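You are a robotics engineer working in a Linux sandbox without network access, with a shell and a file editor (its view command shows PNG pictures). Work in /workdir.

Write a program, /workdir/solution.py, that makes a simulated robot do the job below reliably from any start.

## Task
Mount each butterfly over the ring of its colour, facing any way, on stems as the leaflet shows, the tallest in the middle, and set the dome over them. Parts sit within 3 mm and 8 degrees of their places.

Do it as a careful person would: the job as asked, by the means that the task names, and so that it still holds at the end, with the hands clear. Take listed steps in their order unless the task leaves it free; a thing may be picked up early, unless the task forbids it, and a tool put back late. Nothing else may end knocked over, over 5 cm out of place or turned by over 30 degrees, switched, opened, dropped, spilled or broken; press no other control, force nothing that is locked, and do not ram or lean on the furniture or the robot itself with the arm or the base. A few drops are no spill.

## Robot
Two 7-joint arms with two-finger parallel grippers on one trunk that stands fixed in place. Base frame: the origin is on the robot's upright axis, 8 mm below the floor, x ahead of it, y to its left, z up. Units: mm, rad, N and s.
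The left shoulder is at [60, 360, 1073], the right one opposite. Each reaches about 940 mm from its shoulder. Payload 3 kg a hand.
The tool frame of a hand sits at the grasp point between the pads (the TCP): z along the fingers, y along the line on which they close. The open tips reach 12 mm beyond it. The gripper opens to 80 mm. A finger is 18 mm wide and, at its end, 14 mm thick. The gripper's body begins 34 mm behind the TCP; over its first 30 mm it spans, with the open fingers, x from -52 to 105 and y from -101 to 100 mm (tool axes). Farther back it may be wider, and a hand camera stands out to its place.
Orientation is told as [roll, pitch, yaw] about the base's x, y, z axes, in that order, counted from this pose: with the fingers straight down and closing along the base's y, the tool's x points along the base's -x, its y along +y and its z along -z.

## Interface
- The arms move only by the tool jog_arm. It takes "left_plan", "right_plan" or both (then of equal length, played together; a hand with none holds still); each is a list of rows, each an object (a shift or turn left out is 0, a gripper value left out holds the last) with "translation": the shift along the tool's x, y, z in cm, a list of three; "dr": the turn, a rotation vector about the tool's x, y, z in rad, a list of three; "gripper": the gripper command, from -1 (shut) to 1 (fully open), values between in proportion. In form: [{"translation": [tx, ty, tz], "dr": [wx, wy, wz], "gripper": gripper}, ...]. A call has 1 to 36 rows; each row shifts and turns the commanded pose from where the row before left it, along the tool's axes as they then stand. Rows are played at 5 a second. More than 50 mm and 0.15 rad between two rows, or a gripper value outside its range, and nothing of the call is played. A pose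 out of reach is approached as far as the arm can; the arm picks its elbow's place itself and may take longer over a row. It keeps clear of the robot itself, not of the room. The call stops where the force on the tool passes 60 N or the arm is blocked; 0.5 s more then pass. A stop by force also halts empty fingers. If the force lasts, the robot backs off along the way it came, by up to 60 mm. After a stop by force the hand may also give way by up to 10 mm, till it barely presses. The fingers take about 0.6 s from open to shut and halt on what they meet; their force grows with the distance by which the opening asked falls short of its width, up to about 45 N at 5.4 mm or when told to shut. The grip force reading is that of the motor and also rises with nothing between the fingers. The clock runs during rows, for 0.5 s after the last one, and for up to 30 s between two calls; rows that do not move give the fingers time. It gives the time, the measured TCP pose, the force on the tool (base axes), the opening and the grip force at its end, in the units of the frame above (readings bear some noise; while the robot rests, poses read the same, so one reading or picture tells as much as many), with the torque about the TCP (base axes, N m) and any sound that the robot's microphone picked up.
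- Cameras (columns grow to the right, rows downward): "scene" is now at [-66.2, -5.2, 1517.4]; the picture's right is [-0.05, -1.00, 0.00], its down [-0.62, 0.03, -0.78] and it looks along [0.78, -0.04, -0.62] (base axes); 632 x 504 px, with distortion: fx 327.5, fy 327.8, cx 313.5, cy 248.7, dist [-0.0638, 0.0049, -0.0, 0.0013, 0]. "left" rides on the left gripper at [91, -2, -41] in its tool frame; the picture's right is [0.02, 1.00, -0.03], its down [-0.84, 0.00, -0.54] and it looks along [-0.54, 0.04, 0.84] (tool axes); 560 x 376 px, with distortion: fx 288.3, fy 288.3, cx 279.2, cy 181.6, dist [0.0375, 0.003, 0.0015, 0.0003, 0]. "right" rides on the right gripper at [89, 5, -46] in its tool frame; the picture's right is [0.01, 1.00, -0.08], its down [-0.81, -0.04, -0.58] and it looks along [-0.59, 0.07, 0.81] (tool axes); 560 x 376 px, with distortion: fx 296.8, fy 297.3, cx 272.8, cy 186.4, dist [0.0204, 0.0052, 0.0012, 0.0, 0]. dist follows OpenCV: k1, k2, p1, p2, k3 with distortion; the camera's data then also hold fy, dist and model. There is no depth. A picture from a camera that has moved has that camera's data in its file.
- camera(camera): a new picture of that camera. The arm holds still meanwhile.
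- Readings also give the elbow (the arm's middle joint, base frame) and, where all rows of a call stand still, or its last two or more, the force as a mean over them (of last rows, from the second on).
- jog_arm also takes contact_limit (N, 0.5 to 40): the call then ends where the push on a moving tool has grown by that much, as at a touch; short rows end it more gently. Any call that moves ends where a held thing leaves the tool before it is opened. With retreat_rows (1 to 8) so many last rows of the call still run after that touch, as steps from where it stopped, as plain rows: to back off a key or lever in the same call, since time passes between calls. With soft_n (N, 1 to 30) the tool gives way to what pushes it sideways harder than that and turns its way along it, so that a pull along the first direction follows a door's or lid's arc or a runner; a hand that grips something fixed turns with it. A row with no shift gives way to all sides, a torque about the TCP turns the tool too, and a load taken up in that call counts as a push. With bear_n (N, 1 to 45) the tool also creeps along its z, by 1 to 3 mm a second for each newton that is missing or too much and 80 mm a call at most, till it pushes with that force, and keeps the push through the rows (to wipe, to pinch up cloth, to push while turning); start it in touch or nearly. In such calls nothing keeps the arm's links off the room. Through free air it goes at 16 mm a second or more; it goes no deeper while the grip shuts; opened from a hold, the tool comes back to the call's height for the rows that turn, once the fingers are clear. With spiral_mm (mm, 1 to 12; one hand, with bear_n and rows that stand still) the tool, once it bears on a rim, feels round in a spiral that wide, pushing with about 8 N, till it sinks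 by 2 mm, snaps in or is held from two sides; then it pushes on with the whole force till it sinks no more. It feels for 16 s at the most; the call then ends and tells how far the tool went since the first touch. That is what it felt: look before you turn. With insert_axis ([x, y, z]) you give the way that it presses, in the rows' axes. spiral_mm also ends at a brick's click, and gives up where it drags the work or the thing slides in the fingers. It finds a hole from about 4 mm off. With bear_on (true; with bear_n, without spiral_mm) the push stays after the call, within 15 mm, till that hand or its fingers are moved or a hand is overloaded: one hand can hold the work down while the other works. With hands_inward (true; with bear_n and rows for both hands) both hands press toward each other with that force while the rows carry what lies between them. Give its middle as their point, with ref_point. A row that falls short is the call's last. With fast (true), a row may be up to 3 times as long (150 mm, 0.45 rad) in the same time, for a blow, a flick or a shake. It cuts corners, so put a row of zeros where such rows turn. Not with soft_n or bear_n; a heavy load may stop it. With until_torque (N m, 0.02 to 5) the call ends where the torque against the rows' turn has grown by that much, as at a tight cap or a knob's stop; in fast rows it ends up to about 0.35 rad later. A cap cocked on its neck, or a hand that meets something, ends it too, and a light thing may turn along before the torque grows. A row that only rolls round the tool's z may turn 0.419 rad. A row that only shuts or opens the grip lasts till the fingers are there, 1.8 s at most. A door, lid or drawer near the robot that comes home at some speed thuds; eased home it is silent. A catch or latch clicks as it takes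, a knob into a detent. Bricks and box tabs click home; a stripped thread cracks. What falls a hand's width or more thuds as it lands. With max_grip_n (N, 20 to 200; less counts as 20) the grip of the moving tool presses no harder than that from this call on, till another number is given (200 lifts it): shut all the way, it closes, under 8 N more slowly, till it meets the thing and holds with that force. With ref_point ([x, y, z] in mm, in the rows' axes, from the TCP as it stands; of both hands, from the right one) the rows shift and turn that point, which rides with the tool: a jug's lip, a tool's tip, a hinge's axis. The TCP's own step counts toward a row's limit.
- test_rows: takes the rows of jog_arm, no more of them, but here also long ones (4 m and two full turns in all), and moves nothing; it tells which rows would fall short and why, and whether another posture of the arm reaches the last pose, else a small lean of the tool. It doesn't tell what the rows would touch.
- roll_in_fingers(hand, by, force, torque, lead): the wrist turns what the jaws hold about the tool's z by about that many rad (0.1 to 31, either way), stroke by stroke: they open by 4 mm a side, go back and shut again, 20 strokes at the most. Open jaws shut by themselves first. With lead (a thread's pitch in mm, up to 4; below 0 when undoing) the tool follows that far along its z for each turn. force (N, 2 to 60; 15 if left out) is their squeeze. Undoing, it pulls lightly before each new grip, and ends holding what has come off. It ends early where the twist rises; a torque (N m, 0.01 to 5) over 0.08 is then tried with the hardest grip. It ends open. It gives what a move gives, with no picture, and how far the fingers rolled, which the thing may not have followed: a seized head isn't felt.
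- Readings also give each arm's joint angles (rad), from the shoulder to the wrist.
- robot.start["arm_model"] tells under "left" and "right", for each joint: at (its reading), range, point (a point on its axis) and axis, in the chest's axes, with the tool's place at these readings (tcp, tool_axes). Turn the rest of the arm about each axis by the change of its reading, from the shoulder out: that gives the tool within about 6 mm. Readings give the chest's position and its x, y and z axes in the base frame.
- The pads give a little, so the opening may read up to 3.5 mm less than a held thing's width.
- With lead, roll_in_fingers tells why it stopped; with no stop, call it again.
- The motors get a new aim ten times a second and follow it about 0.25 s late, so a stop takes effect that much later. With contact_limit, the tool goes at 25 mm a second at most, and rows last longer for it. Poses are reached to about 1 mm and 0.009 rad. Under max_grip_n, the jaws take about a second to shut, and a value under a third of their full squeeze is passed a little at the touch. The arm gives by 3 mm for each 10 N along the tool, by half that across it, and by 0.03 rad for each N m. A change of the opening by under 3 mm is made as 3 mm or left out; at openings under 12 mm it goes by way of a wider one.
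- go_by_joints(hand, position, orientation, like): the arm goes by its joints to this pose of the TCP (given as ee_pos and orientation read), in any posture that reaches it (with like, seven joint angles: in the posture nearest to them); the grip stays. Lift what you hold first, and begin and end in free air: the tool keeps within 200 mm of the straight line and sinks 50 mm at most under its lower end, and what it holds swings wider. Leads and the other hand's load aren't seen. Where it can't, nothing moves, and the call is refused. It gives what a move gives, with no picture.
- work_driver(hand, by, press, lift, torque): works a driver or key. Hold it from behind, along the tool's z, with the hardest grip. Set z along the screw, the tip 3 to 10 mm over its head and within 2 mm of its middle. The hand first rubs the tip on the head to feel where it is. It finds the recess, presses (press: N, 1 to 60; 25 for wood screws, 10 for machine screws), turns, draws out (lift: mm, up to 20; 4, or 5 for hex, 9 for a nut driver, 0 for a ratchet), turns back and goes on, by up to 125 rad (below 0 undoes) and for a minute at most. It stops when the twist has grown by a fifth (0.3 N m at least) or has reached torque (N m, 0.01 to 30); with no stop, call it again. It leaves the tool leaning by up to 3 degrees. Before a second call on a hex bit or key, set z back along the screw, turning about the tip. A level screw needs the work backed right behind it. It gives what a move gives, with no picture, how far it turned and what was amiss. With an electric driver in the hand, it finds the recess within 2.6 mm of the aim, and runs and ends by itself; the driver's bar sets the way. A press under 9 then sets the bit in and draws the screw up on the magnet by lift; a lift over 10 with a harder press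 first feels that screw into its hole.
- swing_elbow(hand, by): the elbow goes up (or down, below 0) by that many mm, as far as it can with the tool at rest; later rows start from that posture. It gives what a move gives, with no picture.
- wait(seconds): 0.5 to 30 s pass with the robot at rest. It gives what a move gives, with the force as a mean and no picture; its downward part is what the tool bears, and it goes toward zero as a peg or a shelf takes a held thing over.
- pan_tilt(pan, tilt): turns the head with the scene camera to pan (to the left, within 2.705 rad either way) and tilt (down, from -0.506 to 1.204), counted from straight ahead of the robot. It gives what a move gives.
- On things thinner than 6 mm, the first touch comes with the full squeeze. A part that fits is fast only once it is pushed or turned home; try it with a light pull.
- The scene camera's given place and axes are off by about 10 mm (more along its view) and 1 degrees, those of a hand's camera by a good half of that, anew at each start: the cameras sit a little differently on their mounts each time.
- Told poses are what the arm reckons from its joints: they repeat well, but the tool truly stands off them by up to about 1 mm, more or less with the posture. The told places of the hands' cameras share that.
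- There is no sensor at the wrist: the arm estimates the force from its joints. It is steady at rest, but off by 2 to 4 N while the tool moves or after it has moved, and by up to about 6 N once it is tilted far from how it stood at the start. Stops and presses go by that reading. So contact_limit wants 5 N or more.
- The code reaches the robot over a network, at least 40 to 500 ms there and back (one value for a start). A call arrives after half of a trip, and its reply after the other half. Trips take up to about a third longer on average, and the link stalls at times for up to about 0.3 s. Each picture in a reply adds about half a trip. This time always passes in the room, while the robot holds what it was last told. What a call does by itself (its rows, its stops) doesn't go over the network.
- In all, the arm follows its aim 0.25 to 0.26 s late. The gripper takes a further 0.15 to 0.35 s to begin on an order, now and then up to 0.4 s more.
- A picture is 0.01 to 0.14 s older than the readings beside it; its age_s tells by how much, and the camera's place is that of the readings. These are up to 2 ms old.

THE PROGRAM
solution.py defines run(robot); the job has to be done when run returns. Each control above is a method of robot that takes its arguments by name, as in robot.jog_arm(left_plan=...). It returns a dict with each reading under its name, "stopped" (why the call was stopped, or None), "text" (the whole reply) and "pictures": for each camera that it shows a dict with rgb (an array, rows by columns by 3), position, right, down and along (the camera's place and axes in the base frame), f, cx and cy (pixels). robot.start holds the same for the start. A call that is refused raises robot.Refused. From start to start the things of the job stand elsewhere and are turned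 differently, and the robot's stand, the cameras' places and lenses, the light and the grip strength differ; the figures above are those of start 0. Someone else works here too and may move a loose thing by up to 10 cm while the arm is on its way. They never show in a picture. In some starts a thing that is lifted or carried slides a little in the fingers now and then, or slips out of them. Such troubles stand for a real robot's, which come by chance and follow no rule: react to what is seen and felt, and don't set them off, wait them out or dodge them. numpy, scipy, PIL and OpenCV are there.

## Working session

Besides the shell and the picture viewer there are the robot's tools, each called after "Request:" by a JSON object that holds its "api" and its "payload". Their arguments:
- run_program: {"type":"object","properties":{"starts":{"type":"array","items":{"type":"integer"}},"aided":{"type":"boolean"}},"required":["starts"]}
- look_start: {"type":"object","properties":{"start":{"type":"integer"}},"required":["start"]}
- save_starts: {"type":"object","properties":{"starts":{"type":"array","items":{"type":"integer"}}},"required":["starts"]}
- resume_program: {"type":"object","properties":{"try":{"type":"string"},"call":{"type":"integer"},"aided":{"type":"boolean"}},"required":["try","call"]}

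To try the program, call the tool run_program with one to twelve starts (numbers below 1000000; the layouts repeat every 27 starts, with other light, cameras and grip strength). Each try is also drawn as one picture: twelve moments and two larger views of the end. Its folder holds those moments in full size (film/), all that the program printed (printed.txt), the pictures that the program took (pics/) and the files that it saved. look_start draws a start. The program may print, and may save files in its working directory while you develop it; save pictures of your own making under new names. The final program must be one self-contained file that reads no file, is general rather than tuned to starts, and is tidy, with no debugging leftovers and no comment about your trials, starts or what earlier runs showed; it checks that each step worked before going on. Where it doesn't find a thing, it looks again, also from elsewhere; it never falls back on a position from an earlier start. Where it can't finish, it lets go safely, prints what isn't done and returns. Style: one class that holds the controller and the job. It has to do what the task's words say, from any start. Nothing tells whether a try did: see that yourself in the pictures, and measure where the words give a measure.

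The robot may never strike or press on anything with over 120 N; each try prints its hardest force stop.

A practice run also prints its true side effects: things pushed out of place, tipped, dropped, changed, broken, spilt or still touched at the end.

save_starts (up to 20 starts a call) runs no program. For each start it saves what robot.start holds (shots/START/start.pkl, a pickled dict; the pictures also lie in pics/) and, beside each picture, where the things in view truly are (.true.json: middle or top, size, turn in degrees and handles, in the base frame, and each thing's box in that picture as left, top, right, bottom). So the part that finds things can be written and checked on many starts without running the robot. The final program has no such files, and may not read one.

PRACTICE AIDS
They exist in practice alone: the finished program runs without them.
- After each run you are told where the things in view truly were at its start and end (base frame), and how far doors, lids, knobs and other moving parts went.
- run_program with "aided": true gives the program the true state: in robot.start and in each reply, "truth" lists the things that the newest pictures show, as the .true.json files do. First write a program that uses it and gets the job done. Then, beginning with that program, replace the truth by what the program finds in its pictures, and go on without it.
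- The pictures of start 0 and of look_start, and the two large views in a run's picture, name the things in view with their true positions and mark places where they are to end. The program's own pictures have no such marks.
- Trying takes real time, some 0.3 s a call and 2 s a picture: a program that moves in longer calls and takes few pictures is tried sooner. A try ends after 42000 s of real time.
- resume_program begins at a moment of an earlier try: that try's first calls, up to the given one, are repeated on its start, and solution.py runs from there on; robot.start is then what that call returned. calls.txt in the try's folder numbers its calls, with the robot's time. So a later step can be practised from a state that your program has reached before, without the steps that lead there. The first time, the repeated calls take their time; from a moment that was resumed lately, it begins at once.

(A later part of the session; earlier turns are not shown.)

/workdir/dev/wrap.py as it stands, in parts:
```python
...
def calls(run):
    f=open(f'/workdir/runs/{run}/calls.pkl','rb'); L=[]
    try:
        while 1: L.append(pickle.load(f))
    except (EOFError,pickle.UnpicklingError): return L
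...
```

```bash
cd /workdir && cat src/c_see.py src/d_find.py
```

```text
    # ---- Seeing -------------------------------------------------------------------------------

    def photograph(self, camera):
        """Take a picture, with its layers of brassiness and lightness; fingers are blanked."""
        picture = self.robot.camera(camera=camera)["pictures"][camera]
        view = SimpleNamespace(
            camera=camera, rgb=np.asarray(picture["rgb"], np.float32), shift=np.zeros(3),
            told=camera_pose(picture),
            focal=np.array([picture["f"], picture.get("fy", picture["f"])]),
            centre=np.array([picture["cx"], picture["cy"]]), dist=picture.get("dist", [0] * 5))
        self.place_camera(view)
        red, green, blue = np.moveaxis(view.rgb, -1, 0)
        layers = [0.43 * np.log(np.sqrt((red + 12) * (green + 12)) / (blue + 12)),
                  np.log(view.rgb.max(-1) + 40), (green - red) / (green + red + 20)]
        view.layers = cv2.GaussianBlur(np.dstack(layers), (0, 0), 0.8)
        if camera in HANDS:
            blank = np.zeros(red.shape, np.uint8)
            half = self.reading[camera + "_width"] / 2
            for side, (thick, back, front) in product((1, -1), ((15, -14, 13), (27, -34, -13))):
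                corners = lattice((-11, 11), (side * (half - 1), side * (half + thick)),
                                  (back, front)).reshape(-1, 3)
                pixels = project(view, transform(self.tool(camera), corners))
                cv2.fillConvexPoly(blank, cv2.convexHull(pixels.astype(np.int32)), 1)
            view.layers[blank > 0] = np.nan
        return view

    def place_camera(self, view):
        view.pose = frame(view.shift) @ view.told @ frame(*self.mounts[view.camera].reshape(2, 3))

    def balls(self, thing):
        """Spheres (x, y, z, radius) that fill a thing where it is."""
        balls = self.scale * BALLS[thing.kind]
        return np.column_stack([transform(thing.pose, balls[:, :3]), balls[:, 3]])

    def middle(self, thing):
        return self.balls(thing)[:, :3].mean(0)

    def outline(self, thing, view):
        """The edges of a thing that a view should show, leaving out those that parts cover."""
        eye = view.pose[:3, 3]
        own_eye = transform(inv(thing.pose), eye) / self.scale
        rows = [PAINTED[thing.kind]] if thing.kind in PAINTED else []
        if thing.kind == "butterfly" and thing.pose[2, 2] < 0.98:
            rows = [fallen_edges(own_eye)]
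        elif thing.kind in TURNED:
            foot = transform(thing.pose, -TENON * UP)
            seated = foot[2] < self.ground(foot) - TENON / 2
            sections = [section for section in TURNED[thing.kind] if section[1] >= 0 or not seated]
            rows.append(turned_edges(sections, own_eye))
        rows = np.vstack(rows)
        points, kinds = transform(thing.pose, self.scale * rows[:, :3]), rows[:, 9].astype(int)
        pixels = project(view, points)
        shown = np.isfinite(sample(view.layers, pixels)[:, 0])
        rays, ranges = unit(points - eye), norm(points - eye, axis=1)
        for other in self.parts:
            if other is not thing and other.kind != "dome":
                balls = self.balls(other)
                depth = rays @ (balls[:, :3] - eye).T
                crossed = ((balls[:, :3] - eye) ** 2).sum(1) - depth ** 2 < (balls[:, 3] + 1) ** 2
                alike = (kinds == BRASS_EDGE)[:, None]
                shown &= ~(crossed & (alike | (depth < ranges[:, None]))).any(1)
        slopes = (project(view, points[:, None] + 0.1 * np.eye(3)) - pixels[:, None]) / 0.1
        along, outward = (np.einsum("ni,nij->nj", rows[:, k:k + 3] @ thing.pose[:3, :3].T, slopes)
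                          for k in (3, 6))
        normals = unit(along[:, ::-1] * (1, -1))
        normals *= np.sign((normals * outward).sum(1))[:, None]
        return SimpleNamespace(points=points[shown], kinds=kinds[shown], pixels=pixels[shown],
                               normals=normals[shown], count=shown.sum(), total=len(rows),
                               slopes=np.einsum("nij,nj->ni", slopes, normals)[shown])

    def likeness(self, things, views, shifts=np.zeros((1, 3)), gap=1.5):
        """For each shift, the evidence (above 0: for) that the views show the things there."""
        score = np.zeros(len(shifts))
        for thing, view in product(things, views):
            line = self.outline(thing, view)
            if line.count:
                pixels = project(view, line.points + shifts[:, None])
                answer = np.clip(edge_answer(view, pixels, line.normals, line.kinds, gap), -0.5, 1)
                score += np.nansum(answer - 0.4, axis=1)
        return score

    def slide(self, thing, views, shifts, gap=2.0):
        """Move a thing by whichever shift suits the views best, and give that likeness."""
        shifts = shifts.reshape(-1, 3)
        scores = self.likeness([thing], views, shifts, gap)
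        thing.pose = frame(shifts[scores.argmax()]) @ thing.pose
        return scores.max()

    def choose(self, thing, views, poses, shifts=np.zeros(3), gap=2.0):
        """Give a thing whichever pose and shift suit the views best; x is the way it leans."""
        tried = []
        for thing.pose in poses:
            lean = frame(turn=np.arctan2(thing.pose[1, 2], thing.pose[0, 2]) * UP)
            tried.append((self.slide(thing, views, transform(lean, shifts), gap), thing.pose))
        score, thing.pose = max(tried, key=lambda pair: pair[0])
        return score

    def edge_offsets(self, thing, view, span):
        """A thing's outline, with how far outward (px) and how plainly each edge is seen."""
        line = self.outline(thing, view)
        line.offsets = line.weights = np.zeros(line.count)
        if line.count:
            steps = around(span + 0.5, 0.5)
            pixels = line.pixels + steps[:, None, None] * line.normals
            answer = np.nan_to_num(edge_answer(view, pixels, line.normals, line.kinds, 1.25))
            before, middle, after = answer[:-2], answer[1:-1], answer[2:]
            peaks = np.where((middle >= before) & (middle > after), np.maximum(middle, 0), 0)
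            best = (np.sqrt(peaks) * np.exp(-0.5 * (steps[1:-1, None] / span) ** 2)).argmax(0)
            at = (best, np.arange(line.count))
            bend = np.maximum(2 * middle[at] - before[at] - after[at], 1e-6)
            line.offsets = steps[best + 1] + np.clip((after[at] - before[at]) / bend, -1, 1) / 4
            line.weights = np.clip(1.5 * peaks[at] - 0.3, 0, 1)
        return line

    def fit(self, thing, views, freedom, pivot=None, spans=(4, 3, 2, 2)):
        """Fit a thing's pose to its edges, and give the share of them that then agree.

        freedom tells how far it may be off along and about the axes of the pivot.
        """
        pivot = thing.pose if pivot is None else pivot
        start, state = inv(pivot) @ thing.pose, np.zeros(7)
        for span in spans:
            lines = [self.edge_offsets(thing, view, span) for view in views]
            rows = np.vstack([np.column_stack([motion_rows(line, pivot), line.kinds != BRASS_LINE])
                              for line in lines])
            step, agreed = robust_step(rows, lines, state, np.append(freedom, 0.5))
            state[:6] += step[:6]
            thing.pose = pivot @ frame(state[:3], state[3:6]) @ start
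        return agreed

    def calibrate(self, marks, views):
        """Fit the marks, the kit's scale and the cameras' seats on the hands to all views."""
        sizes = [6] * (len(HANDS) + len(marks)) + [3] * len(views) + [1, len(HANDS)]
        slots = np.split(np.arange(sum(sizes)), np.cumsum(sizes)[:-1])
        mark_slots, view_slots = slots[2:2 + len(marks)], slots[2 + len(marks):-2]
        freedom = np.concatenate([(6, 6, 8, 0.015, 0.015, 0.015) * len(HANDS),
                                  (20, 20, 20, 0, 0, 0.3) * len(marks), [0.3] * 3 * len(views),
                                  [0.05], [0.5] * len(HANDS)])
        for span in (4, 3, 2):
            lines, blocks = [], []
            for (mark, mark_slot), (view, view_slot) in product(zip(marks, mark_slots),
                                                                zip(views, view_slots)):
                line, hand = self.edge_offsets(mark, view, span), HANDS.index(view.camera)
                block = np.zeros((line.count, len(freedom)))
                block[:, slots[hand]] = -motion_rows(line, view.pose)
                block[:, mark_slot] = motion_rows(line, mark.pose)
                block[:, view_slot] = -line.slopes
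                block[:, slots[-2][0]] = (line.slopes * (line.points - mark.pose[:3, 3])).sum(1)
                block[:, slots[-1][hand]] = 1
                lines.append(line)
                blocks.append(block)
            state = np.concatenate([*(self.mounts[hand] for hand in HANDS), [0] * 6 * len(marks),
                                    *(view.shift for view in views), [0] * (1 + len(HANDS))])
            step, agreed = robust_step(np.vstack(blocks), lines, state, freedom)
            self.scale *= 1 + step[slots[-2][0]]
            for hand, slot in zip(HANDS, slots):
                self.mounts[hand] += step[slot]
            for mark, slot in zip(marks, mark_slots):
                mark.pose = mark.pose @ frame(*step[slot].reshape(2, 3))
            for view, slot in zip(views, view_slots):
                view.shift += step[slot]
                self.place_camera(view)
        return agreed

    def align(self, view, marks):
        """Shift a view's camera till the known marks lie where it shows them."""
        shifts = lattice(around(16, 1.6), around(16, 1.6), around(9, 9)).reshape(-1, 3)
        shifts = shifts @ view.pose[:3, :3].T
        scores = self.likeness(marks, [view], shifts, 2.0)
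        if scores.max() > 10:
            view.shift -= shifts[scores.argmax()]
            self.place_camera(view)
        return scores.max() > 10

    # ---- Finding the kit ----------------------------------------------------------------------

    def on_kit(self, points):
        """Where points given in the plinth's nominal frame are."""
        return transform(self.plinth.pose, self.scale * np.asarray(points, float))

    def in_kit(self, points):
        return transform(inv(self.plinth.pose), points) / self.scale

    def over(self, top, points, margin=0):
        x, y, _ = np.moveaxis(self.in_kit(points), -1, 0)
        return np.minimum(np.minimum(x - top[0], top[1] - x),
                          np.minimum(y - top[2], top[3] - y)) > -margin

    def ground(self, points, margin=0):
        """The height of the desk, tray, rack or plinth under the points."""
        height = DESK[4]
        for top in (TRAY, RACK):
            height = np.where(self.over(top, points, margin), top[4], height)
        radius = norm(self.in_kit(points)[..., :2], axis=-1) - margin
        height = np.select([radius < DOME_RADIUS - 3, radius < PLINTH_RADIUS], [0, -DOME_STEP],
                           height)
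        return self.plinth.pose[2, 3] + self.scale * height

    def views_of(self, point, views, most=5):
        """The nearest views that show a point."""
        showing = [view for view in views
                   if np.isfinite(sample(view.layers, project(view, point[None]))).all()]
        return sorted(showing, key=lambda view: norm(view.pose[:3, 3] - point))[:most]

    def uncovered(self, view):
        """A view's layers with the known stems and butterflies blanked."""
        layers = view.layers.copy()
        for balls in (self.balls(part) for part in self.parts if part.kind != "dome"):
            depths = np.maximum(transform(inv(view.pose), balls[:, :3])[:, 2], 50)
            for pixel, radius in zip(project(view, balls[:, :3]).astype(int).tolist(),
                                     (balls[:, 3] + 1) * view.focal[0] / depths):
                cv2.circle(layers, pixel, round(radius), (np.nan,) * 3, -1)
        return layers

    def spots(self, kind, fallen, views):
        """The places where the views best agree on something like a part of this kind."""
        heights, count, _ = SEARCHES[kind, fallen]
        count *= 3 if self.steps else 1
        pictures = [(view, self.uncovered(view)) for view in views]
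        floor = self.on_kit(lattice(np.arange(-150, 260, 2), np.arange(-600, 460, 2), [0])[:, :, 0])
        floor[..., 2] = self.ground(floor) - TENON * (self.over(RACK, floor) & (not fallen))
        size, found = round(GRIPS[kind][0]), []
        axes = compass(16)[:8] if fallen and kind in TURNED else [UP]
        for grid, axis in product((floor + self.scale * z * UP for z in heights), axes):
            if kind == "butterfly":
                cue = pooled(views, [wing_cue(*seen, grid, fallen) for seen in pictures], grid)
                cue = cv2.GaussianBlur(cue, (0, 0), 3.5) - 0.8 * cv2.GaussianBlur(cue, (0, 0), 9)
            else:
                cues = [bar_cue(*seen, grid, axis, size / 2) for seen in pictures]
                cue = cv2.GaussianBlur(pooled(views, cues, grid), (0, 0), 0.8)
            peaks = (cue == maximum_filter(cue, size // 2)) & (cue > 0.01)
            found += zip(cue[peaks], grid[peaks])
        spots = []
        for _, spot in sorted(found, key=lambda peak: -peak[0]):
            if len(spots) < count and all(norm((spot - other)[:2]) > size / 2 for other in spots):
                spots.append(spot)
        return spots

    def grounded(self, kind, attitude):
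        """The pose at an attitude in which a part rests on the ground at the origin."""
        pose = frame(-attitude[:3, 3]) @ attitude
        balls = self.balls(SimpleNamespace(kind=kind, pose=pose))
        foot = (-self.scale * TENON * (kind in STEM_LENGTHS) if pose[2, 2] > 0.99
                else min(balls[:, 2] - balls[:, 3]) + 2 * (kind == "butterfly"))
        return frame(-np.append(balls[:, :2].mean(0), foot)) @ pose

    def guesses(self, kind, fallen, spot):
        """For each way in which a loose part may rest at a spot, the poses that it may have."""
        if kind == "dome":
            return [[frame(spot - KNOB * self.scale * UP)]]
        grounds = [frame((*spot[:2], z)) for z in set(self.ground(spot + 6 * compass(4)))]
        if fallen:
            falls = FALLS[kind] if self.steps else FALLS[kind][:1]
            return [turned(ground) @ self.grounded(kind, frame(turn=fall))
                    for ground, fall in product(grounds, falls)]
        if kind == "butterfly":
            return [turned(raised(*pair)) for pair in product(grounds, (0, PEG_HEIGHT))]
        rack = self.on_kit((0, 0, RACK[4]))[2]
        return ([[raised(ground, self.scale * TENON)] for ground in grounds]
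                + [[ground] for ground in grounds if abs(ground[2, 3] - rack) < 0.3])

    def is_taken(self, part):
        """Whether a known part of its sort, or other brass for a stem, is where a part would be."""
        rivals = [self.middle(other) for other in self.parts
                  if GRIPS[other.kind][0] == GRIPS[part.kind][0]]
        if part.kind in STEM_LENGTHS:
            rivals.extend(self.on_kit(self.pegs))
            for dome in (other for other in self.parts if other.kind == "dome"):
                rivals.extend(transform(dome.pose, self.scale * (DOME_RADIUS - 3) * compass(90)))
        return any(norm((rival - self.middle(part))[:2]) < 10 for rival in rivals)

    def credit(self, part, views):
        """The evidence for a part; less at a loose attitude, and where one was given up before."""
        doubts = sum(kind == part.kind and norm(place - self.middle(part)) < 8
                     for kind, place in self.forgotten)
        leaning = 0.01 < abs(part.pose[2, 2]) < 0.99
        return self.likeness([part], views)[0] * 0.9 ** leaning * 0.75 ** doubts

    def detect(self, kinds, views, least=28, attitudes=(False, True)):
        """Add to the known parts those missing ones of these kinds that the views show."""
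        places = [(kind, fallen, spot, poses)
                  for fallen in attitudes if (kinds[0], fallen) in SEARCHES
                  for spot, kind in product(self.spots(kinds[0], fallen, views), kinds)
                  for poses in self.guesses(kind, fallen, spot)]
        places += [(job.kind, False, self.on_kit(job.place), turned(self.goal(job)))
                   for job in self.open_jobs() if job.kind in kinds]
        hopefuls = []
        for kind, fallen, spot, poses in places:
            part, near = SimpleNamespace(kind=kind, colour=None), self.views_of(spot, views)
            shifts = lattice(*(around(reach, 1.5) for reach in SEARCHES[kind, fallen][2]))
            score = self.choose(part, near[:3], poses, shifts)
            if len(near) > 1 and (score > (-5 if kind in STEM_LENGTHS else -30) or kind == "dome"):
                self.settle(part, near)
                hopefuls.append((part, near))
        while hopefuls:
            scores = [self.credit(part, near) for part, near in hopefuls]
            part, near = hopefuls[np.argmax(scores)]
            # The plinth's yellow and orange rings pass for brass, so more is asked there.
            on_plinth = norm(self.in_kit(self.middle(part))[:2]) < PLINTH_RADIUS
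            if (max(scores) > max(45 * on_plinth, least) and not self.is_taken(part)
                    and part.kind in self.missing() and self.settle(part, near) > 0.4):
                self.parts.append(part)
            hopefuls = [hopeful for hopeful, score in zip(hopefuls, scores)
                        if score > least / 2 and hopeful[0] is not part]

    def settle(self, part, views):
        """Fit a resting part to the views, and give the share of its edges that agree."""
        if part.kind == "dome":
            knob, rim = (SimpleNamespace(kind=kind, pose=part.pose) for kind in ("knob", "rim"))
            self.slide(knob, views, lattice(around(8, 2), around(8, 2), around(14, 2)))
            rim.pose = knob.pose
            self.slide(rim, views, lattice(around(21, 1.5), around(21, 1.5), around(6, 3)))
            top = transform(knob.pose, KNOB * self.scale * UP)
            lean = np.cross(UP, unit(top - rim.pose[:3, 3]))
            tries = [frame(top, lean + more) @ frame(-KNOB * self.scale * UP) for more in
                     lattice(around(0.06, 0.02), around(0.06, 0.02), [0]).reshape(-1, 3)]
            self.choose(part, views, tries)
            return self.fit(part, views, (5, 5, 5, 0.1, 0.1, 0))
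        fallen, winged = part.pose[2, 2] < 0.99, part.kind == "butterfly"
        leaning = fallen and (winged or abs(part.pose[2, 2]) > 0.01)
        freedom = (4, 4, 4 * (winged or leaning), 0.15 * leaning, 0.15 * leaning,
                   0.2 * (fallen or winged))
        if fallen:
            self.fit(part, views, freedom, frame(self.middle(part)))
        if fallen and not winged:
            end_for_end = frame(self.scale * STEM_LENGTHS[part.kind] * UP, (np.pi, 0, 0))
            self.choose(part, views, [part.pose, part.pose @ end_for_end],
                        lattice(around(6, 1), [0], [0]), gap=1.0)
        return self.fit(part, views, freedom, frame(self.middle(part)))

    def find_leaflet(self, views):
        """Find the leaflet by the pale line of its foot, to keep the hands off it."""
        xs, ys = np.arange(90, 260, 2), np.arange(-420, 360, 4)
        floor = self.on_kit(lattice(xs, ys, [DESK[4]])[:, :, 0])
        seen = np.ma.masked_invalid([sample(view.rgb + 0 * view.layers, project(view, floor))
                                     for view in views])
        paleness = np.log(np.ma.median(seen, axis=0).filled(0).min(-1) + 20)
        rise = np.clip(paleness[4:] - paleness[:-4], 0, 0.4) - 0.2
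        best = (5, None)
        for row, slope in product(range(8, len(rise)), around(0.25, 0.01)):
            rows = np.clip(np.rint(row + slope * ys / 2).astype(int), 0, len(rise) - 1)
            sums = np.cumsum(rise[rows, np.arange(len(ys))])
            last = (sums - np.minimum.accumulate(sums)).argmax()
            first = sums[:last + 1].argmin()
            if sums[last] - sums[first] > best[0]:
                best = (sums[last] - sums[first], floor[rows[[first, last]] + 2, [first, last]])
        if best[1] is not None:
            self.leaflet = leaflet_balls(*best[1])
```

```bash
cd /workdir && cat src/e_plan.py; cat dev/wrap.py; cat dev/dropstub.py; cat dev/t36.py
```

```text
    # ---- Planning -----------------------------------------------------------------------------

    def posture(self, hand, tools):
        """For tool poses, with the elbow up: the reach to spare, and the wrist's bend and roll."""
        x, z = tools[..., :3, 0], tools[..., :3, 2]
        flange = tools[..., :3, 3] - HAND_LENGTH * z - self.shoulders[hand]
        forearm = unit(flange)
        for _ in range(4):
            outward = unit(forearm - z * dot(forearm, z))
            wrist = flange - WRIST_OFFSET * outward
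            span, line = norm(wrist, axis=-1, keepdims=True), unit(wrist)
            cosine = (span ** 2 + FOREARM ** 2 - UPPER_ARM ** 2) / (2 * span * FOREARM)
            dip = FOREARM_KINK + np.arccos(np.clip(cosine, -1, 1))
            forearm = line * np.cos(dip) + unit(line * line[..., 2:] - UP) * np.sin(dip)
        bend = np.arccos(dot(forearm, z)) * (dot(outward, line) > 0)
        roll = np.arctan2(dot(np.cross(outward, x), z), -dot(outward, x))
        roll = (roll * (1 if hand == "right" else -1) + 2.36) % (2 * np.pi) - 2.36
        return REACH - span[..., 0], bend[..., 0], roll[..., 0]

    def effort(self, hand, tools):
        """How awkward tool poses are for an arm; infinite where it can't take them."""
        spare, bend, roll = self.posture(hand, tools)
        lean = np.arccos(np.clip(-tools[..., 2, 2], -1, 1))
        effort = (np.maximum(1 - spare / 25, 0) ** 2 + 8 * np.maximum(0.55 - bend, 0) ** 2
                  + 0.15 * roll ** 2 + 1.25 * lean ** 2 + 0.25 * lean)
        possible = (spare > 0) & (bend > 0.3) & (-1.8 < roll) & (roll < 3.4) & (lean < 1.2)
        return np.where(possible, effort, np.inf)

    def obstacles(self, *but):
        """Spheres that fill the leaflet, the pegs and all known parts but these."""
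        pegs = [(*self.on_kit(peg + z * UP), radius) for peg in self.pegs
                for z, radius in ((-4, 7), (7, 3))]
        return np.vstack([self.leaflet, *pegs, *(self.balls(part) for part in self.parts
                                                 if not any(part is other for other in but))])

    def clearance(self, hand, tool, opening, obstacles):
        """The least gap between the hand and the obstacles or, but for its fingers, the ground."""
        lens = np.repeat(self.lenses[hand][:3, 3] * (1, 0, 1), 2)
        boxes = np.vstack([FINGER_BOXES + np.repeat((0, opening / 2, 0), 2), HAND_BOXES,
                           CAMERA_BOX + lens])
        middles, halves = (boxes[:, 1::2] + boxes[:, ::2]) / 2, (boxes[:, 1::2] - boxes[:, ::2]) / 2
        near = obstacles[norm(obstacles[:, :3] - transform(tool, -110 * UP), axis=1) < 220]
        local = transform(inv(tool), near[:, :3])
        local[:, 1] = abs(local[:, 1])
        gaps = norm(np.maximum(abs(local[:, None] - middles) - halves, 0), axis=-1) - near[:, 3:]
        skin = lattice((-1, 1), around(1, 0.25), (-1, 1)).reshape(-1, 1, 3)
        skin = middles[1:] + halves[1:] * skin
        skin = transform(tool, np.vstack([skin, skin * (1, -1, 1)]))
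        floor = self.ground(skin, 4)
        if self.margin > 0:
            floor[:, 1:] += CLUTTER_HEIGHT * ~self.over(CLUTTER_FREE, skin[:, 1:])
        heights = (skin[..., 2] - floor)[self.over(DESK, skin, 30)]
        return min(gaps.min(initial=99), heights.min(initial=99))

    def hidden_share(self, hand, tool, obstacles):
        """The share of what lies between the fingers that others overlap as seen from above it."""
        eye = (raised(tool, 35) @ self.lenses[hand])[:3, 3]
        others = obstacles[len(self.leaflet):]
        points = tool[:3, 3] - np.arange(0, 30, 5)[:, None] * UP
        depth = unit(points - eye) @ (others[:, :3] - eye).T
        miss = ((others[:, :3] - eye) ** 2).sum(1) - depth ** 2
        return (miss < (others[:, 3] + 4) ** 2).any(1).mean()

    def approach_cost(self, hand, tool, opening, obstacles, picking):
        """The cost of coming straight down to a tool pose; infinite if that can't be done.

        Also gives the pose, which for picking is lifted till the finger tips clear the ground.
        """
        tips = transform(tool, lattice((-9, 9), np.outer((1, -1), (opening / 2, opening / 2 + 14)),
                                       [12]))
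        lift = max((self.ground(tips, 1) + 1 - tips[..., 2]).max(), 0)
        if lift > (6 if picking else 2.5):
            return np.inf, tool
        tool, gap = raised(tool, lift * picking), np.inf
        for height in (0, 12, 28, 60, 120):
            gap = min(gap, self.clearance(hand, raised(tool, height), opening, obstacles))
            if gap < self.margin:
                return np.inf, tool
        cost = self.effort(hand, np.array([tool, raised(tool, 45)])).max()
        cost += 0.2 * lift + 4 * max(1 - gap / 12, 0) ** 2
        return cost + (self.hidden_share(hand, tool, obstacles) if picking else 0), tool

    def best_tool(self, hand, tools, opening, obstacles, bound, picking):
        """The cost, index and pose of the cheapest tool pose under a bound, or None."""
        efforts, best = self.effort(hand, tools), None
        for index in np.argsort(efforts):
            if efforts[index] >= bound:
                break
            tool = tools[index]
            key = (hand, tool.tobytes(), opening, obstacles.sum(), picking)
            if key not in self.costs:
                self.costs[key] = self.approach_cost(hand, tool, opening, obstacles, picking)
            cost, tool = self.costs[key]
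            if cost < bound:
                bound, best = cost, SimpleNamespace(cost=cost, index=index, tool=tool)
        return best

    def plan(self, kind, starts, goals, obstacles, bound):
        """The cheapest move under a bound that takes a part from any start to any goal, or None."""
        width, plays, heights = GRIPS[kind]
        if kind in STEM_LENGTHS and starts[0, 2, 2] < 0.9:
            heights += (4, STEM_LENGTHS[kind] + 2, -1, STEM_LENGTHS[kind] + 6)
        tilts = np.array([frame(turn=(0, tilt, 0)) for tilt in np.radians(around(150, 5))])
        options, best = [], None
        for hand, height in product(HANDS, heights):
            grips = frame(self.scale * height * UP) @ tilts @ DOWNWARD @ frame(-PAD_POINT * UP)
            picks, places = (self.effort(hand, poses @ grips[:, None]).min(1)
                             for poses in (starts, goals))
            for play, (grip, pick, place) in product(plays, zip(grips, picks, places)):
                cost = (1.5 * plays.index(play) + 0.7 * heights.index(height)
                        + 0.3 * (hand != self.working))
                options.append((cost + pick + place, cost, place, hand, play, grip))
        for least, cost, rest, hand, play, grip in sorted(options, key=lambda option: option[0]):
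            if least >= bound:
                break
            opening = self.scale * width + 2 * play
            pick = self.best_tool(hand, starts @ grip, opening, obstacles, bound - cost - rest,
                                  picking=True)
            place = pick and self.best_tool(hand, goals @ inv(starts[pick.index]) @ pick.tool,
                                            self.scale * width + plays[0], obstacles,
                                            bound - cost - pick.cost, picking=False)
            if place:
                bound = cost + pick.cost + place.cost
                best = SimpleNamespace(cost=bound, hand=hand, hold=kind, opening=opening, job=None,
                                       pick=pick.tool, motion=place.tool @ inv(pick.tool))
        return best

    def free_spots(self, part, reach):
        """Places on the tray with room for a part that reaches so far, nearest the plinth first."""
        spots = self.on_kit(lattice(around(90, 10), np.arange(-380, 300, 10), [TRAY[4]]))
        spots = spots[self.over(TRAY, spots, -reach - 12) & ~self.over(RACK, spots, reach + 15)]
        balls = np.vstack([self.obstacles(part), (*self.plinth.pose[:3, 3], PLINTH_RADIUS)])
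        room = (cdist(spots[:, :2], balls[:, :2]) - balls[:, 3]).min(1)
        free = []
        for index in np.argsort(-room):
            if room[index] > max(reach + 4, 20) and all(norm(spots[index] - spot) > 60
                                                        for spot in free):
                free.append(spots[index])
        return sorted(free, key=lambda spot: norm(spot - self.plinth.pose[:3, 3]))[:8]

    def rests(self, part, attitude):
        """Poses on free spots of the tray in which a part rests at an attitude, turned any way."""
        pose = self.grounded(part.kind, attitude)
        balls = self.balls(SimpleNamespace(kind=part.kind, pose=pose))
        spots = self.free_spots(part, (norm(balls[:, :2], axis=1) + balls[:, 3]).max())
        twins = len(alike(part.kind, pose)) if pose[2, 2] > 0.99 else 1
        yaws = np.arange(0, 2 * np.pi / twins, 0.35)
        return [frame(spot, yaw * UP) @ pose for spot, yaw in product(spots, yaws)]

    def plan_relay(self, part, goals, obstacles, bound):
        """The first half of the cheapest way to a goal by a stop on the tray, at the whole cost."""
        best, starts = None, alike(part.kind, part.pose)
        for attitude in [np.eye(4)] + [part.pose] * int(part.pose[2, 2] < 0.9):
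            for rests in (alike(part.kind, rest) for rest in self.rests(part, attitude)):
                onward = self.plan(part.kind, rests, goals, obstacles, bound - RELAY_COST)
                move = onward and self.plan(part.kind, starts, rests, obstacles,
                                            bound - RELAY_COST - onward.cost)
                if move:
                    move.cost += onward.cost + RELAY_COST
                    best, bound = move, move.cost
        return best

    def plan_aside(self, part):
        """A move that takes a part to a free spot and rights it as far as can be, or None."""
        holds, turns = [(part.kind, np.eye(4))], RIGHTINGS[:1]
        if part.kind == "butterfly":
            holds += [("wings", frame(point, yaw * UP)) for point, yaw in WING_HOLDS]
            turns = RIGHTINGS
        attitudes = [frame(turn=turn) for turn in turns if np.cos(norm(turn)) > part.pose[2, 2]]
        for attitude, (hold, handle) in product(attitudes + [part.pose], holds):
            rests = self.rests(part, attitude)
            move = rests and self.plan(hold, alike(hold, part.pose @ handle), rests @ handle,
                                       self.obstacles(part), np.inf)
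            if move:
                move.part = part
                return move
        return None

"development wrapper: logs calls and traces the controller"
import pickle,time,functools,numpy as np,traceback,sys,os
from scipy.spatial.transform import Rotation as Rot
np.set_printoptions(suppress=True,precision=1,linewidth=190)
class Log:
    def __init__(s,r):
        s._r=r; s.start=r.start; s.Refused=r.Refused; s.f=open('calls.pkl','wb'); pickle.dump(dict(r.start),s.f); s.n=0
    def __getattr__(s,name):
        def call(**k):
            try: rep=getattr(s._r,name)(**k)
            except s.Refused as e:
                pickle.dump((name,k,str(e)),s.f); s.f.flush(); raise
            s.n+=1; s.last=rep; pickle.dump((name,k,dict(rep)),s.f); s.f.flush(); return rep
        return call
class End(BaseException): pass
def calls(run):
    f=open(f'/workdir/runs/{run}/calls.pkl','rb'); L=[]
    try:
        while 1: L.append(pickle.load(f))
    except (EOFError,pickle.UnpicklingError): return L
class Replay:
    class Refused(Exception): pass
    def __init__(s,run,stop=1e9): s.L=calls(run); s.start=s.L[0]; s.n=0; s.stop=stop
    def __getattr__(s,name):
        def call(**k):
            if s.n+1>=len(s.L) or s.n>=s.stop or s.L[s.n+1][0]!=name: raise End(s.n)
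            s.n+=1; s.last=s.L[s.n][2]; return s.last
        return call
def six(T): return np.r_[T[:3,3],np.degrees(Rot.from_matrix(T[:3,:3]).as_rotvec())]
def trace(B,out):
    inv=np.linalg.inv; B.allviews=[]; depth=[0]
    def say(*a): print(f"[{B.robot.n} {B.reading['clock']:.0f}]",*a,file=out,flush=True)
    B.say=say
    def hook(name,pre=None,post=None,quiet=False):
        if not hasattr(B,name): return
        f=getattr(B,name)
        def g(*a,**k):
            c=pre(*a,**k) if pre else None
            depth[0]+=quiet
            try: r=f(*a,**k)
            except Exception as e:
                if not hasattr(e,'said'): e.said=1; say('!!',name,repr(e))
                raise
            finally: depth[0]-=quiet
            if post: post(r,c,*a,**k)
            return r
        setattr(B,name,g)
    def ph(r,c,cam):
        r.n=B.robot.n; B.allviews.append(r); del B.allviews[:-16]
        T=getattr(B.robot,'last',{}).get('truth') or []
        if isinstance(T,dict): T=T.get('things',[])
        r.truth=B.truth=T=[t for t in T if "centre" in t]
        if B.held and T:
            k=B.held.part.kind; mid={'short':6.7,'medium':18.2,'tall':29.7,'butterfly':11.7,'dome':72}[k]*B.scale; P=B.tool(cam)@B.held.pose; p=P[:3,3]+mid*P[:3,2]
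            C=[t for t in T if k in t['name'] and 'plinth' not in t['name']]
            if C: t=min(C,key=lambda t:np.linalg.norm(t['centre']-p)); say('  TRUE-est (tool axes)',(t['centre']-p)@B.tool(cam)[:3,:3],'tilt',t.get('tilt'))
    hook('photograph',post=ph)
    hook('fit',lambda t,*a,**k:t.pose,lambda r,c,t,v,*a,**k:depth[0] or say('  fit',t.kind,f'{r:.2f}',[int(B.outline(t,w).count) for w in v],'d',(t.pose-c)[:3,3],six(inv(c)@t.pose)[3:]))
    hook('slide',lambda t,*a,**k:t.pose,lambda r,c,t,*a,**k:depth[0] or t.kind=='plinth' or say('  slide',t.kind,f'{r:.0f}',(t.pose-c)[:3,3]))
    hook('choose',quiet=True)
    hook('detect',lambda *a,**k:len(B.parts),lambda r,c,kinds,v,*a,**k:say('detect',len(kinds),kinds[0],len(v),a,' '.join(f"{p.kind[0]}{B.in_kit(p.pose[:3,3]).round().astype(int).tolist()}{'L' if p.pose[2,2]<.9 else ''}:{B.likeness([p],B.views_of(p.pose[:3,3],v))[0]:.0f}" for p in B.parts[c:])),True)
    hook('survey',post=lambda r,c:say('survey',[j.name for j in B.steps[0]],B.plinth.pose[:3,3],round(B.scale,3),'missing',B.missing(),''.join(p.colour[0] for p in B.parts if p.colour)))
    ln=lambda t:round(np.degrees(np.arctan2(t[2,0],-t[2,2])))
    hook('take',lambda p,m:say('TAKE',p.kind,p.colour or '',m.hand,'' if m.job else 'RELAY',f'cost {m.cost:.1f}',[(ln(t),round(np.degrees(B.coordinates(m.hand,t)[6]))) for t in (m.pick,m.motion@m.pick)],B.in_kit(p.pose[:3,3])),lambda r,c,p,m:say('  held w',B.reading[m.hand+'_width']))
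    hook('measure_held',lambda *a,**k:B.held.pose,lambda r,c,*a,**k:say('  inhand',(B.held.pose-c)[:3,3],six(inv(c)@B.held.pose)[3:],B.reading[B.held.hand+'_width']))
    hook('lower',post=lambda r,c,g,*a,**k:say(f'  lower',(B.carried()-g)[:3,3],B.reading[B.held.hand+'_wrist_force']))
    hook('mount',post=lambda r,c,g,j:say('  DONE',j.name))
    hook('forget',lambda p:say('  FORGET',p.kind,B.in_kit(p.pose[:3,3])))
    hook('next_move',lambda j,*a:time.time(),lambda r,c,j,*a:time.time()-c>15 and say('planned',round(time.time()-c)))
    def pl(r,c,h,poses,*a,**k):
        e=six(inv(poses[-1])@B.tool(h)) if len(poses) else np.zeros(6)
        if 'contact_limit' in k and B.held and not r: return
        if not r or np.linalg.norm(e[:3])>5 or np.linalg.norm(e[3:])>2: say('  play',h,e,str(B.reading['stopped'])[:75],B.reading[h+'_width'],B.reading[h+'_wrist_force'],*([] if 'contact_limit' in k else [np.array(B.reading[h+'_joint angles'])]))
    hook('play',post=pl)
    for n in ('close_in','go','recover','advance','set_down'): hook(n)
def main(robot,sol):
    t=time.time(); out=open('trace.txt','w'); B=sol.DisplayBuilder(Log(robot)); trace(B,out)
    try: B.run()
    except Exception: traceback.print_exc(file=out); print(traceback.format_exc()[-600:])
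    print('real',round(time.time()-t),'calls',B.robot.n); out.close()
def replay(run,stop=1e9,out=None):
    import sol
    B=sol.DisplayBuilder(Replay(run,stop)); trace(B,out or open(os.devnull,'w'))
    try: B.run()
    except End as e: print('replay ended',e)
    return B
class Dropper:
    "opens the fingers during some carries, to practise recovery"
    def __init__(s,r,chance): s._r=r; s.start=r.start; s.Refused=r.Refused; s.chance=chance; s.armed=False; s.rng=np.random.default_rng(); s.w=0; s.k=0
    def __getattr__(s,n): return getattr(s._r,n)
    def jog_arm(s,**k):
        h='left' if 'left_plan' in k else 'right'; rows=k[h+'_plan']
        if s.armed and len(rows)>6 and 'gripper' not in rows[0]:
            s.armed=False; at=int(s.rng.integers(1,min(len(rows)-4,8))); rows=[dict(r) for r in rows[:at+4]]; rows[at]['gripper']=(s.w+9)/40-1
            s._r.jog_arm(**{h+'_plan':rows}); r=dict(s._r.jog_arm(**{h+'_plan':[{'gripper':-1.}]})); r['stopped']='injected drop'; return r
        r=s._r.jog_arm(**k); s.w=r[h+'_width']
        s.armed=rows[0].get('gripper')==-1 and not 20<s.w<27 and s.chance(s)
        return r
def dropping(robot,sol):
    out=open('trace.txt','w'); B=sol.DisplayBuilder(Log(Dropper(robot,lambda s:True))); trace(B,out)
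    for h in sorted(sol.HANDS,key=lambda h:-abs(B.tool(h)[1,3])): B.play(h,B.between(h,B.tool(h),sol.frame(sol.PARKED[h])@sol.DOWNWARD))
    B.survey(); jobs=[j for st in B.steps for j in st][:-1]; import types
    for i,j in enumerate(jobs[2:6]+jobs[7:]):
        try:
            m=B.next_move([j],2.5)
            if not m: continue
            g=m.motion@m.part.pose; B.take(m.part,m); B.carry(g,62)
        except RuntimeError as e:
            if 'left the' not in str(e): continue
        if B.held: B.let_go(); continue
        def review(V): 
            st={k:v for k,v in B.__dict__.items() if k not in('robot','allviews','costs','reading') and not isinstance(v,types.FunctionType)}
            st['truth']=[t for v in V for t in v.truth]; st['lost']=m.part; pickle.dump((st,V),open(f'drop{i}.pkl','wb'))
        B.review=review
        try: B.inspect(B.tool(B.working)[:3,3])
        except RuntimeError: pass
def righting(robot,sol):
    out=open('trace.txt','w'); B=sol.DisplayBuilder(Log(robot)); trace(B,out); fr=sol.frame; UP=sol.UP
    for h in sorted(sol.HANDS,key=lambda h:-abs(B.tool(h)[1,3])): B.play(h,B.between(h,B.tool(h),fr(sol.PARKED[h])@sol.DOWNWARD))
    B.survey(); H=[('butterfly',np.eye(4))]+[('wings',fr(p,y*UP)) for p,y in sol.WING_HOLDS+[((0,5,18),1.57)]]
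    def do(p,m): g=m.motion@p.pose; B.take(p,m); B.set_down(g)
    def tilt(p):
        B.photograph(B.working); C=[t for t in B.truth if 'enamel' in t['name']]
        return min(C,key=lambda t:np.linalg.norm(t['centre']-B.middle(p))).get('tilt') if C else None
    cols=list(sol.STEM_OF_RING); np.random.shuffle(cols)
    for col,seq in zip(cols,[[(1,(-.72,-.39,0))],[(4,(-1.57,0,0))],[(0,(0,1.,0)),(0,(0.2,2.35,0))]]):
        o=[]; get=lambda:[p for p in B.parts if p.colour==col][0]
        try:
            for h,turn in seq:
                p=get(); B.margin=0; B.costs={}; m=B.plan(H[h][0],sol.alike(H[h][0],p.pose@H[h][1]),fr(4*UP)@B.rests(p,fr(turn=turn))@H[h][1],B.obstacles(p),np.inf)
                if not m: o.append('noplan'); break
                do(p,m); o.append(('made',tilt(p))); B.forget(p); B.inspect(B.middle(p))
            for _ in range(5):
                p=get(); B.margin=-3; B.costs={}
                if p.pose[2,2]>.99: break
                m=B.plan_aside(p)
                if not m: o.append('NONE'); break
                try: do(p,m); o.append((m.hold,tilt(p))); B.forget(p); B.inspect(B.middle(p))
                except RuntimeError as e: o.append(str(e)); B.recover()
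        except (RuntimeError,IndexError) as e:
            o.append(repr(e))
            try: B.recover()
            except RuntimeError: pass
        print(col,o)
    B.withdraw()
import sys; sys.path.insert(0,'/workdir/dev')
import sol026 as sol, wrap
sol.MOST_TROUBLES=10
def chance(s):
    hit=s.k<4 and s.rng.random()<(0.35 if 27<s.w<36 else 0.3 if s.w<20 else 0); s.k+=hit; return hit
def run(robot): wrap.main(wrap.Dropper(robot,chance),sol)
from off import *
run=sys.argv[1]; L=wrap.calls(run); P=np.array(eval(sys.argv[2]),float); a,b=int(sys.argv[3]),int(sys.argv[4]); ims=[]; half=int((sys.argv+[40])[5])
for n,c in enumerate(L):
    if a<=n<=b and c[0]=='camera':
        d=list(c[2]['pictures'].values())[0]; v=SimpleNamespace(pose=camera_pose(d),dist=d['dist'],focal=d['f'],centre=np.array([d['cx'],d['cy']])); q=project(v,P); r=norm(v.pose[:3,3]-P)
        t=[t for t in c[2].get('truth') or [] if 'centre' in t and norm(t['centre']-P)<8]
        if 10<q[0]<550 and 10<q[1]<366:
            s=int(2*half*290/r); ims.append((r,n,cv2.resize(cv2.getRectSubPix(np.array(d['rgb']),(s,s),tuple(q.tolist())),(240,240),interpolation=cv2.INTER_CUBIC)[::-1,::-1],t))
ims.sort(key=lambda x:x[0]); ims=ims[:10]; print([(round(r),n) for r,n,_,_ in ims],[x[3] for x in ims if x[3]][:1]); save(tile([x[2] for x in ims],5))
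```

```bash
cd /workdir && sed -n 1,400p runs/026_start180/trace.txt | awk -F'[][ ]' '$2>=105 && $2<=175' | cut -c1-200; cat dev/off.py
```

```text
[106 198]   slide short 64 [1. 1. 0.]
[106 198]   fit short 0.75 [62, 66] d [-0.8 -0.6  0. ] [0. 0. 0.]
[108 202]   held w 10.1
[111 206]   TRUE-est (tool axes) [-0.1  0.4  1.1] tilt 0
[111 206]   fit short 0.58 [7] d [-0.1  0.3  0. ] [0. 0. 0.]
[111 206]   inhand [-0.   0.3 -0. ] [0. 0. 0.] 9.8
[111 206]   fit plinth 0.94 [214] d [-0.   0.5 -0.1] [ 0.   0.  -0.1]
[113 211]   lower [-0.2  0.7  0.1] [-0.6, -1.6, -1.7]
[116 214]   fit plinth 0.95 [198] d [-0.1  0.1  0.3] [0. 0. 0.]
[116 214]   DONE short stem of the orange ring
[116 214] TAKE short  right RELAY cost 5.2 [(0, 0), (0, 50)] [ -11.6 -449.1  -21.4]
[120 222]   slide short 77 [0. 0. 0.]
[120 222]   fit short 0.78 [62, 67] d [0. 0. 0.] [0. 0. 0.]
[122 226]   held w 10.3
[125 233]   lower [ 0.2  0.2 -0.1] [0.9, -0.3, 0.9]
[127 236] TAKE short  left  cost 1.2 [(-15, -40), (-15, -100)] [  40.2 -129.8   -9.7]
[131 246]   FORGET short [  40.2 -129.8   -9.7]
[131 246] !! close_in RuntimeError("the short part isn't where it was seen")
[139 263]   fit plinth 0.99 [250, 241, 234] d [-0.3 -0.7  0.2] [0.  0.  0.1]
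[139 263] detect 1 short 4 (60,) s[-8, -146, -16]L:144
[139 263] planned 62
[139 263] planned 44
[139 263] TAKE short  left RELAY cost 16.3 [(15, 82), (15, 43)] [  -7.8 -146.2  -15.9]
[144 307]   slide short 63 [0. 0. 0.]
[144 307]   fit short 0.78 [61, 45] d [-0.1 -0.4  0. ] [ 0.5  0.  -0. ]
[144 307]   fit short 0.78 [61, 44] d [-0.  0.  0.] [-0.1  0.   0. ]
[145 309]   play left [ -0.   -2.6 -19.4   0.5   0.   -0.1] stopped in row 8 (left hand): the force on the tool changed by as much as w 24.0 [2.5, 0.6, 1.4]
[145 309] !! take RuntimeError("the fingers can't get down to the short part")
[151 324]   fit plinth 0.96 [232, 216] d [-0.2  0.3 -0.1] [ 0.  0. -0.]
[151 324] planned 48
[151 324] planned 83
[151 324] TAKE short  left RELAY cost 17.3 [(15, 81), (15, 42)] [  -7.9 -146.6  -15.9]
[157 366]   slide short 64 [0. 1. 0.]
[157 366]   fit short 0.79 [61, 45] d [0.3 0.1 0. ] [ 0.  0. -0.]
[157 366]   fit short 0.79 [61, 46] d [0.  0.1 0. ] [ 0.  0. -0.]
[158 369]   play left [  0.6  -1.  -13.7   0.1   0.1  -0.6] stopped in row 8 (left hand): the force on the tool changed by as much as w 24.0 [1.0, 0.6, -0.3]
[158 369] !! take RuntimeError("the fingers can't get down to the short part")
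[164 384]   fit plinth 0.96 [239, 230] d [-0.3  0.4  0.2] [0. 0. 0.]
[164 384]   FORGET butterfly [   4.6 -187.5  -14.2]
[164 384]   FORGET short [  -7.8 -145.5  -15.9]
[164 384] detect 1 butterfly 2 (60,) 
[164 384] detect 1 short 2 (60,) s[-30, -146, -16]L:79
"offline helpers"
import glob,pickle,sys,time,types,numpy as np,cv2
src=''.join(open(f).read() for f in sorted(glob.glob('/workdir/src/*.py')))
open('/workdir/dev/sol.py','w').write(src)
from sol import *
import sol
from cam import load,save,tile
from truth import things
np.set_printoptions(suppress=True,precision=2,linewidth=190)
class Fake:
    def __init__(s,L): s.L=L; s.start=dict(pickle.load(open('/workdir/shots/3/start.pkl','rb'))); s.start.update(L[0]['read'])
    def camera(s,camera): return {'pictures':{camera:s.d}}
def view(B,d):
    B.robot.d=d; B.reading=d['read']; v=B.photograph(d['cam']); v.tag=d.get('tag'); v.read=d['read']; return v
def draw(B,v,ths,sc=2,crop=None,layer=None):
    im=v.rgb if layer is None else np.dstack([np.nan_to_num(v.layers[...,0])*300]*3)
    im=cv2.resize(np.clip(im,0,255).astype(np.uint8),None,fx=sc,fy=sc,interpolation=cv2.INTER_CUBIC)
    P=[]
    for t in ths:
        l=B.outline(t,v)
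        for p in l.pixels:
            q=tuple(np.round((p+.5)*sc-.5).astype(int).tolist()); P.append(q); cv2.circle(im,q,1 if sc>2 else 0,(0,255,255),-1)
    if crop and P:
        c=(np.min(P,0)+np.max(P,0))//2; im=cv2.getRectSubPix(im,(crop,crop),(float(c[0])+.5*(1-crop%2),float(c[1])+.5*(1-crop%2)))
    elif crop: im=im[:crop,:crop]*0
    return im
if not hasattr(DisplayBuilder,'tool'):
    def tool(s,h): return frame(s.reading[h+'_ee_pos'],Rotation.from_euler('xyz',s.reading[h+'_orientation']).as_rotvec())@np.diag([-1.,1,-1,1])
    DisplayBuilder.tool=tool
def setup(s):
    L=load(f'011_start{s}'); B=DisplayBuilder(Fake(L)); Vs=[view(B,d) for d in L]
    sc,P=match_plinth(Vs[0],np.arange(300,1200,3),np.arange(-800,800,3),range(800,901,50))
    x,y,z=P[:3,3]
    sc2,P=match_plinth(Vs[1],x+around(220,2),y+around(200,2),z+around(75,15))
    pl=SimpleNamespace(kind='plinth',pose=P,seated=True); B.plinth=pl
    B.fit(pl,[Vs[1]],(20,20,20,0,0,.2)); used=[Vs[1]]
    for v in Vs[5:7]+Vs[2:5]+Vs[7:]:
        B.place_camera(v)
        if B.align(v,[pl]): used.append(v); B.calibrate([pl],used)
    for v in Vs: B.place_camera(v)
    return B,Vs,used
def restore(s):
    L=load(f'011_start{s}'); B=DisplayBuilder(Fake(L)); B.mounts,B.scale,B.plinth,B.parts,sh=pickle.load(open(f'/tmp/st{s}.pkl','rb'))
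    Vs=[view(B,d) for d in L[1:]]
    for v,x in zip(Vs,sh): v.shift=x; B.place_camera(v)
    return B,Vs
import wrap,importlib,os
def again(run,n,mod=None):
    "state after call n of a run (replayed by the version that made it), as the current class"
    m=importlib.import_module(mod or 'sol'+run[:3]); A=m.DisplayBuilder(wrap.Replay(run,n)); wrap.trace(A,open(os.devnull,'w'))
    try: A.run()
    except wrap.End as e:
        if e.args[0]!=n: print('diverged at',e)
    B=DisplayBuilder(A.robot); B.__dict__.update({k:v for k,v in A.__dict__.items() if not isinstance(v,types.FunctionType)}); return B
def states(name,pat='*'):
    for f in sorted(glob.glob(f'/tmp/g/{name}_{pat}.pkl')):
        for b in pickle.load(open(f,'rb')):
            run,n,st,a=pickle.loads(b); B=DisplayBuilder(Fake([{'read':{}}])); B.__dict__.update(st); yield run,n,B,a
MIDS={'short':6.7,'medium':18.2,'tall':29.7,'butterfly':11.7,'dome':72}
```

```bash
cd /workdir/dev && cat > /tmp/q.py <<'E'
import wrap,sys,numpy as np
run=sys.argv[1]; a,b=int(sys.argv[2]),int(sys.argv[3]); L=wrap.calls(run); key=sys.argv[4] if len(sys.argv)>4 else 'short'
for n in range(a,b+1):
    name,k,r=L[n]
    if isinstance(r,str): print(n,name,r); continue
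    if name=='camera':
        print(n,name,k,[(np.round(t['centre']).tolist(),t.get('tilt')) for t in r.get('truth') or [] if key in t['name'] and 'centre' in t]); continue
    h='left' if 'left_plan' in k or k.get('hand')=='left' else 'right'
    rows=k.get(h+'_plan',[])
    print(n,name,h,len(rows),rows[0].get('gripper') if rows else '',{x:y for x,y in k.items() if 'plan' not in x},round(r['clock'],1),r[h+'_ee_pos'],r[h+'_orientation'],'w',r[h+'_width'],r[h+'_finger_force'],r[h+'_wrist_force'],str(r['stopped'])[:60],r.get('sound'),[(np.round(t['centre']).tolist(),t.get('tilt')) for t in r.get('truth') or [] if key in t['name'] and 'centre' in t] if len(sys.argv)>5 else '')
E
PYTHONPATH=. python /tmp/q.py 026_start180 119 132; python -c "
import wrap
L=wrap.calls('026_start180'); print(L[126][2]['text'][:900]); print(L[127][2]['text'][:300]); print(L[128][2]['text'][:300])"
```

```text
119 jog_arm right 4 None {} 221.5 [654.1, -340.8, 873.7] [0.002, 0.0, 0.0] w 22.8 0.0 [-0.2, -1.3, -0.4] None None 
120 camera {'camera': 'right'} [([777.0, 63.0, 851.0], 0), ([654.0, -340.0, 830.0], 0), ([693.0, 78.0, 851.0], 0)]
121 jog_arm right 8 None {'contact_limit': 10} 223.7 [653.9, -340.6, 840.0] [0.002, 0.0, 0.0] w 22.8 0.0 [-1.4, 1.2, 0.2] None None 
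122 jog_arm right 1 -1.0 {'max_grip_n': 25} 225.5 [654.0, -340.6, 840.0] [0.002, 0.0, 0.0] w 10.3 24.8 [-1.3, 1.1, 0.1] None None 
123 jog_arm right 13 None {} 228.7 [755.7, -37.1, 900.4] [-0.005, 0.005, 0.873] w 10.3 24.1 [-1.1, 0.1, -1.7] None None 
124 jog_arm right 2 None {} 229.6 [757.9, -38.2, 874.1] [0.0, -0.004, 0.872] w 10.3 24.3 [0.1, -1.4, -2.4] None None 
125 jog_arm right 16 None {'contact_limit': 7} 233.0 [757.5, -38.1, 851.4] [0.0, -0.002, 0.872] w 10.3 25.4 [0.9, -0.3, 0.9] stopped in row 14 (right hand): the force on the tool change None 
126 jog_arm right 1 -0.1158880085584928 {} 234.2 [757.5, -38.1, 851.4] [0.0, -0.004, 0.872] w 35.3 0.0 [0.8, -0.4, 0.9] None None 
127 jog_arm right 5 None {} 235.7 [757.2, -39.0, 895.9] [0.0, -0.002, 0.872] w 35.3 0.0 [1.7, -0.4, 1.0] None None 
128 jog_arm right 21 None {} 240.6 [301.1, -601.5, 1180.6] [0.007, 0.005, 0.003] w 35.3 0.2 [1.0, -0.1, -0.6] None None 
129 go_by_joints left 0  {'hand': 'left', 'position': [620, 330, 1150], 'orientation': [0, 0, 0], 'like': [0, 0.1, 0, 1.8, 0, 1.2, 0]} 242.7 [619.8, 329.5, 1149.7] [0.002, 0.0, 0.0] w 35.3 0.0 [0.4, 0.8, 1.2] None None 
130 jog_arm left 13 -0.4158880085584927 {} 246.3 [791.4, 4.8, 926.9] [-0.005, -0.264, -0.696] w 23.3 0.0 [0.1, 2.7, 1.8] None None 
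131 camera {'camera': 'left'} [([777.0, 63.0, 851.0], 0), ([707.0, -52.0, 829.0], 90)]
132 jog_arm left 14 1.0 {} 249.7 [727.6, -30.8, 1022.9] [0.0, 0.011, 0.495] w 79.9 0.0 [0.7, 0.7, 1.2] None None 
clock: 234.2
left_ee_pos: [299.3, 598.0, 1182.1]
left_orientation: [0.005, -0.002, -0.001]
left_wrist_force: [-0.3, 0.1, 1.1]
left_mean force: [-0.39, 0.17, 0.96]
left_moment: [-0.21, 0.28, 0.09]
left_width: 35.3
left_finger_force: 0.0
left_joint angles: [-0.375, -0.752, -0.297, 2.431, -0.206, 1.438, -0.569]
left_elbow: [-96.0, 325.1, 1357.7]
right_ee_pos: [757.5, -38.1, 851.4]
right_orientation: [0.0, -0.004, 0.872]
right_wrist_force: [0.8, -0.4, 0.9]
right_mean force: [0.77, -0.39, 0.98]
right_moment: [0.26, 0.16, 0.06]
right_width: 35.3
right_finger_force: 0.0
right_joint angles: [0.34, 0.977, 0.145, 1.134, -0.138, 1.037, -0.38]
right_elbow: [346.0, -245.9, 1182.0]
right joints allow a turn about the tool's z of: [2.618, -3.491]
chest position: [0.1, -0.2, 1073.1]
chest axes: [[1.0, 0.0, 0.0], [0.0, 1.0, 0.0], [0.0, 0.0, 1.0]]
head pan, tilt: [0.037, 0.531]
clock: 235.7
left_ee_pos: [299.2, 598.0, 1182.0]
left_orientation: [0.005, -0.002, -0.001]
left_wrist_force: [-0.5, 0.3, 1.0]
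left_moment: [-0.23, 0.26, 0.08]
left_width: 35.3
left_finger_force: 0.0
left_joint angles: [-0.375, -0.752, -0.298, 2.431, -0.206, 1.438, -0.569]
left_elbow: [-96.0, 325.1, 
clock: 240.6
left_ee_pos: [299.1, 597.9, 1182.1]
left_orientation: [0.005, -0.002, -0.001]
left_wrist_force: [0.2, 0.9, 0.4]
left_mean force: [0.08, 0.97, 0.43]
left_moment: [-0.19, 0.21, -0.13]
left_width: 35.3
left_finger_force: 0.1
left_joint angles: [-0.375, -0.752, -0.298, 2.431, -0.208, 1.438,
```

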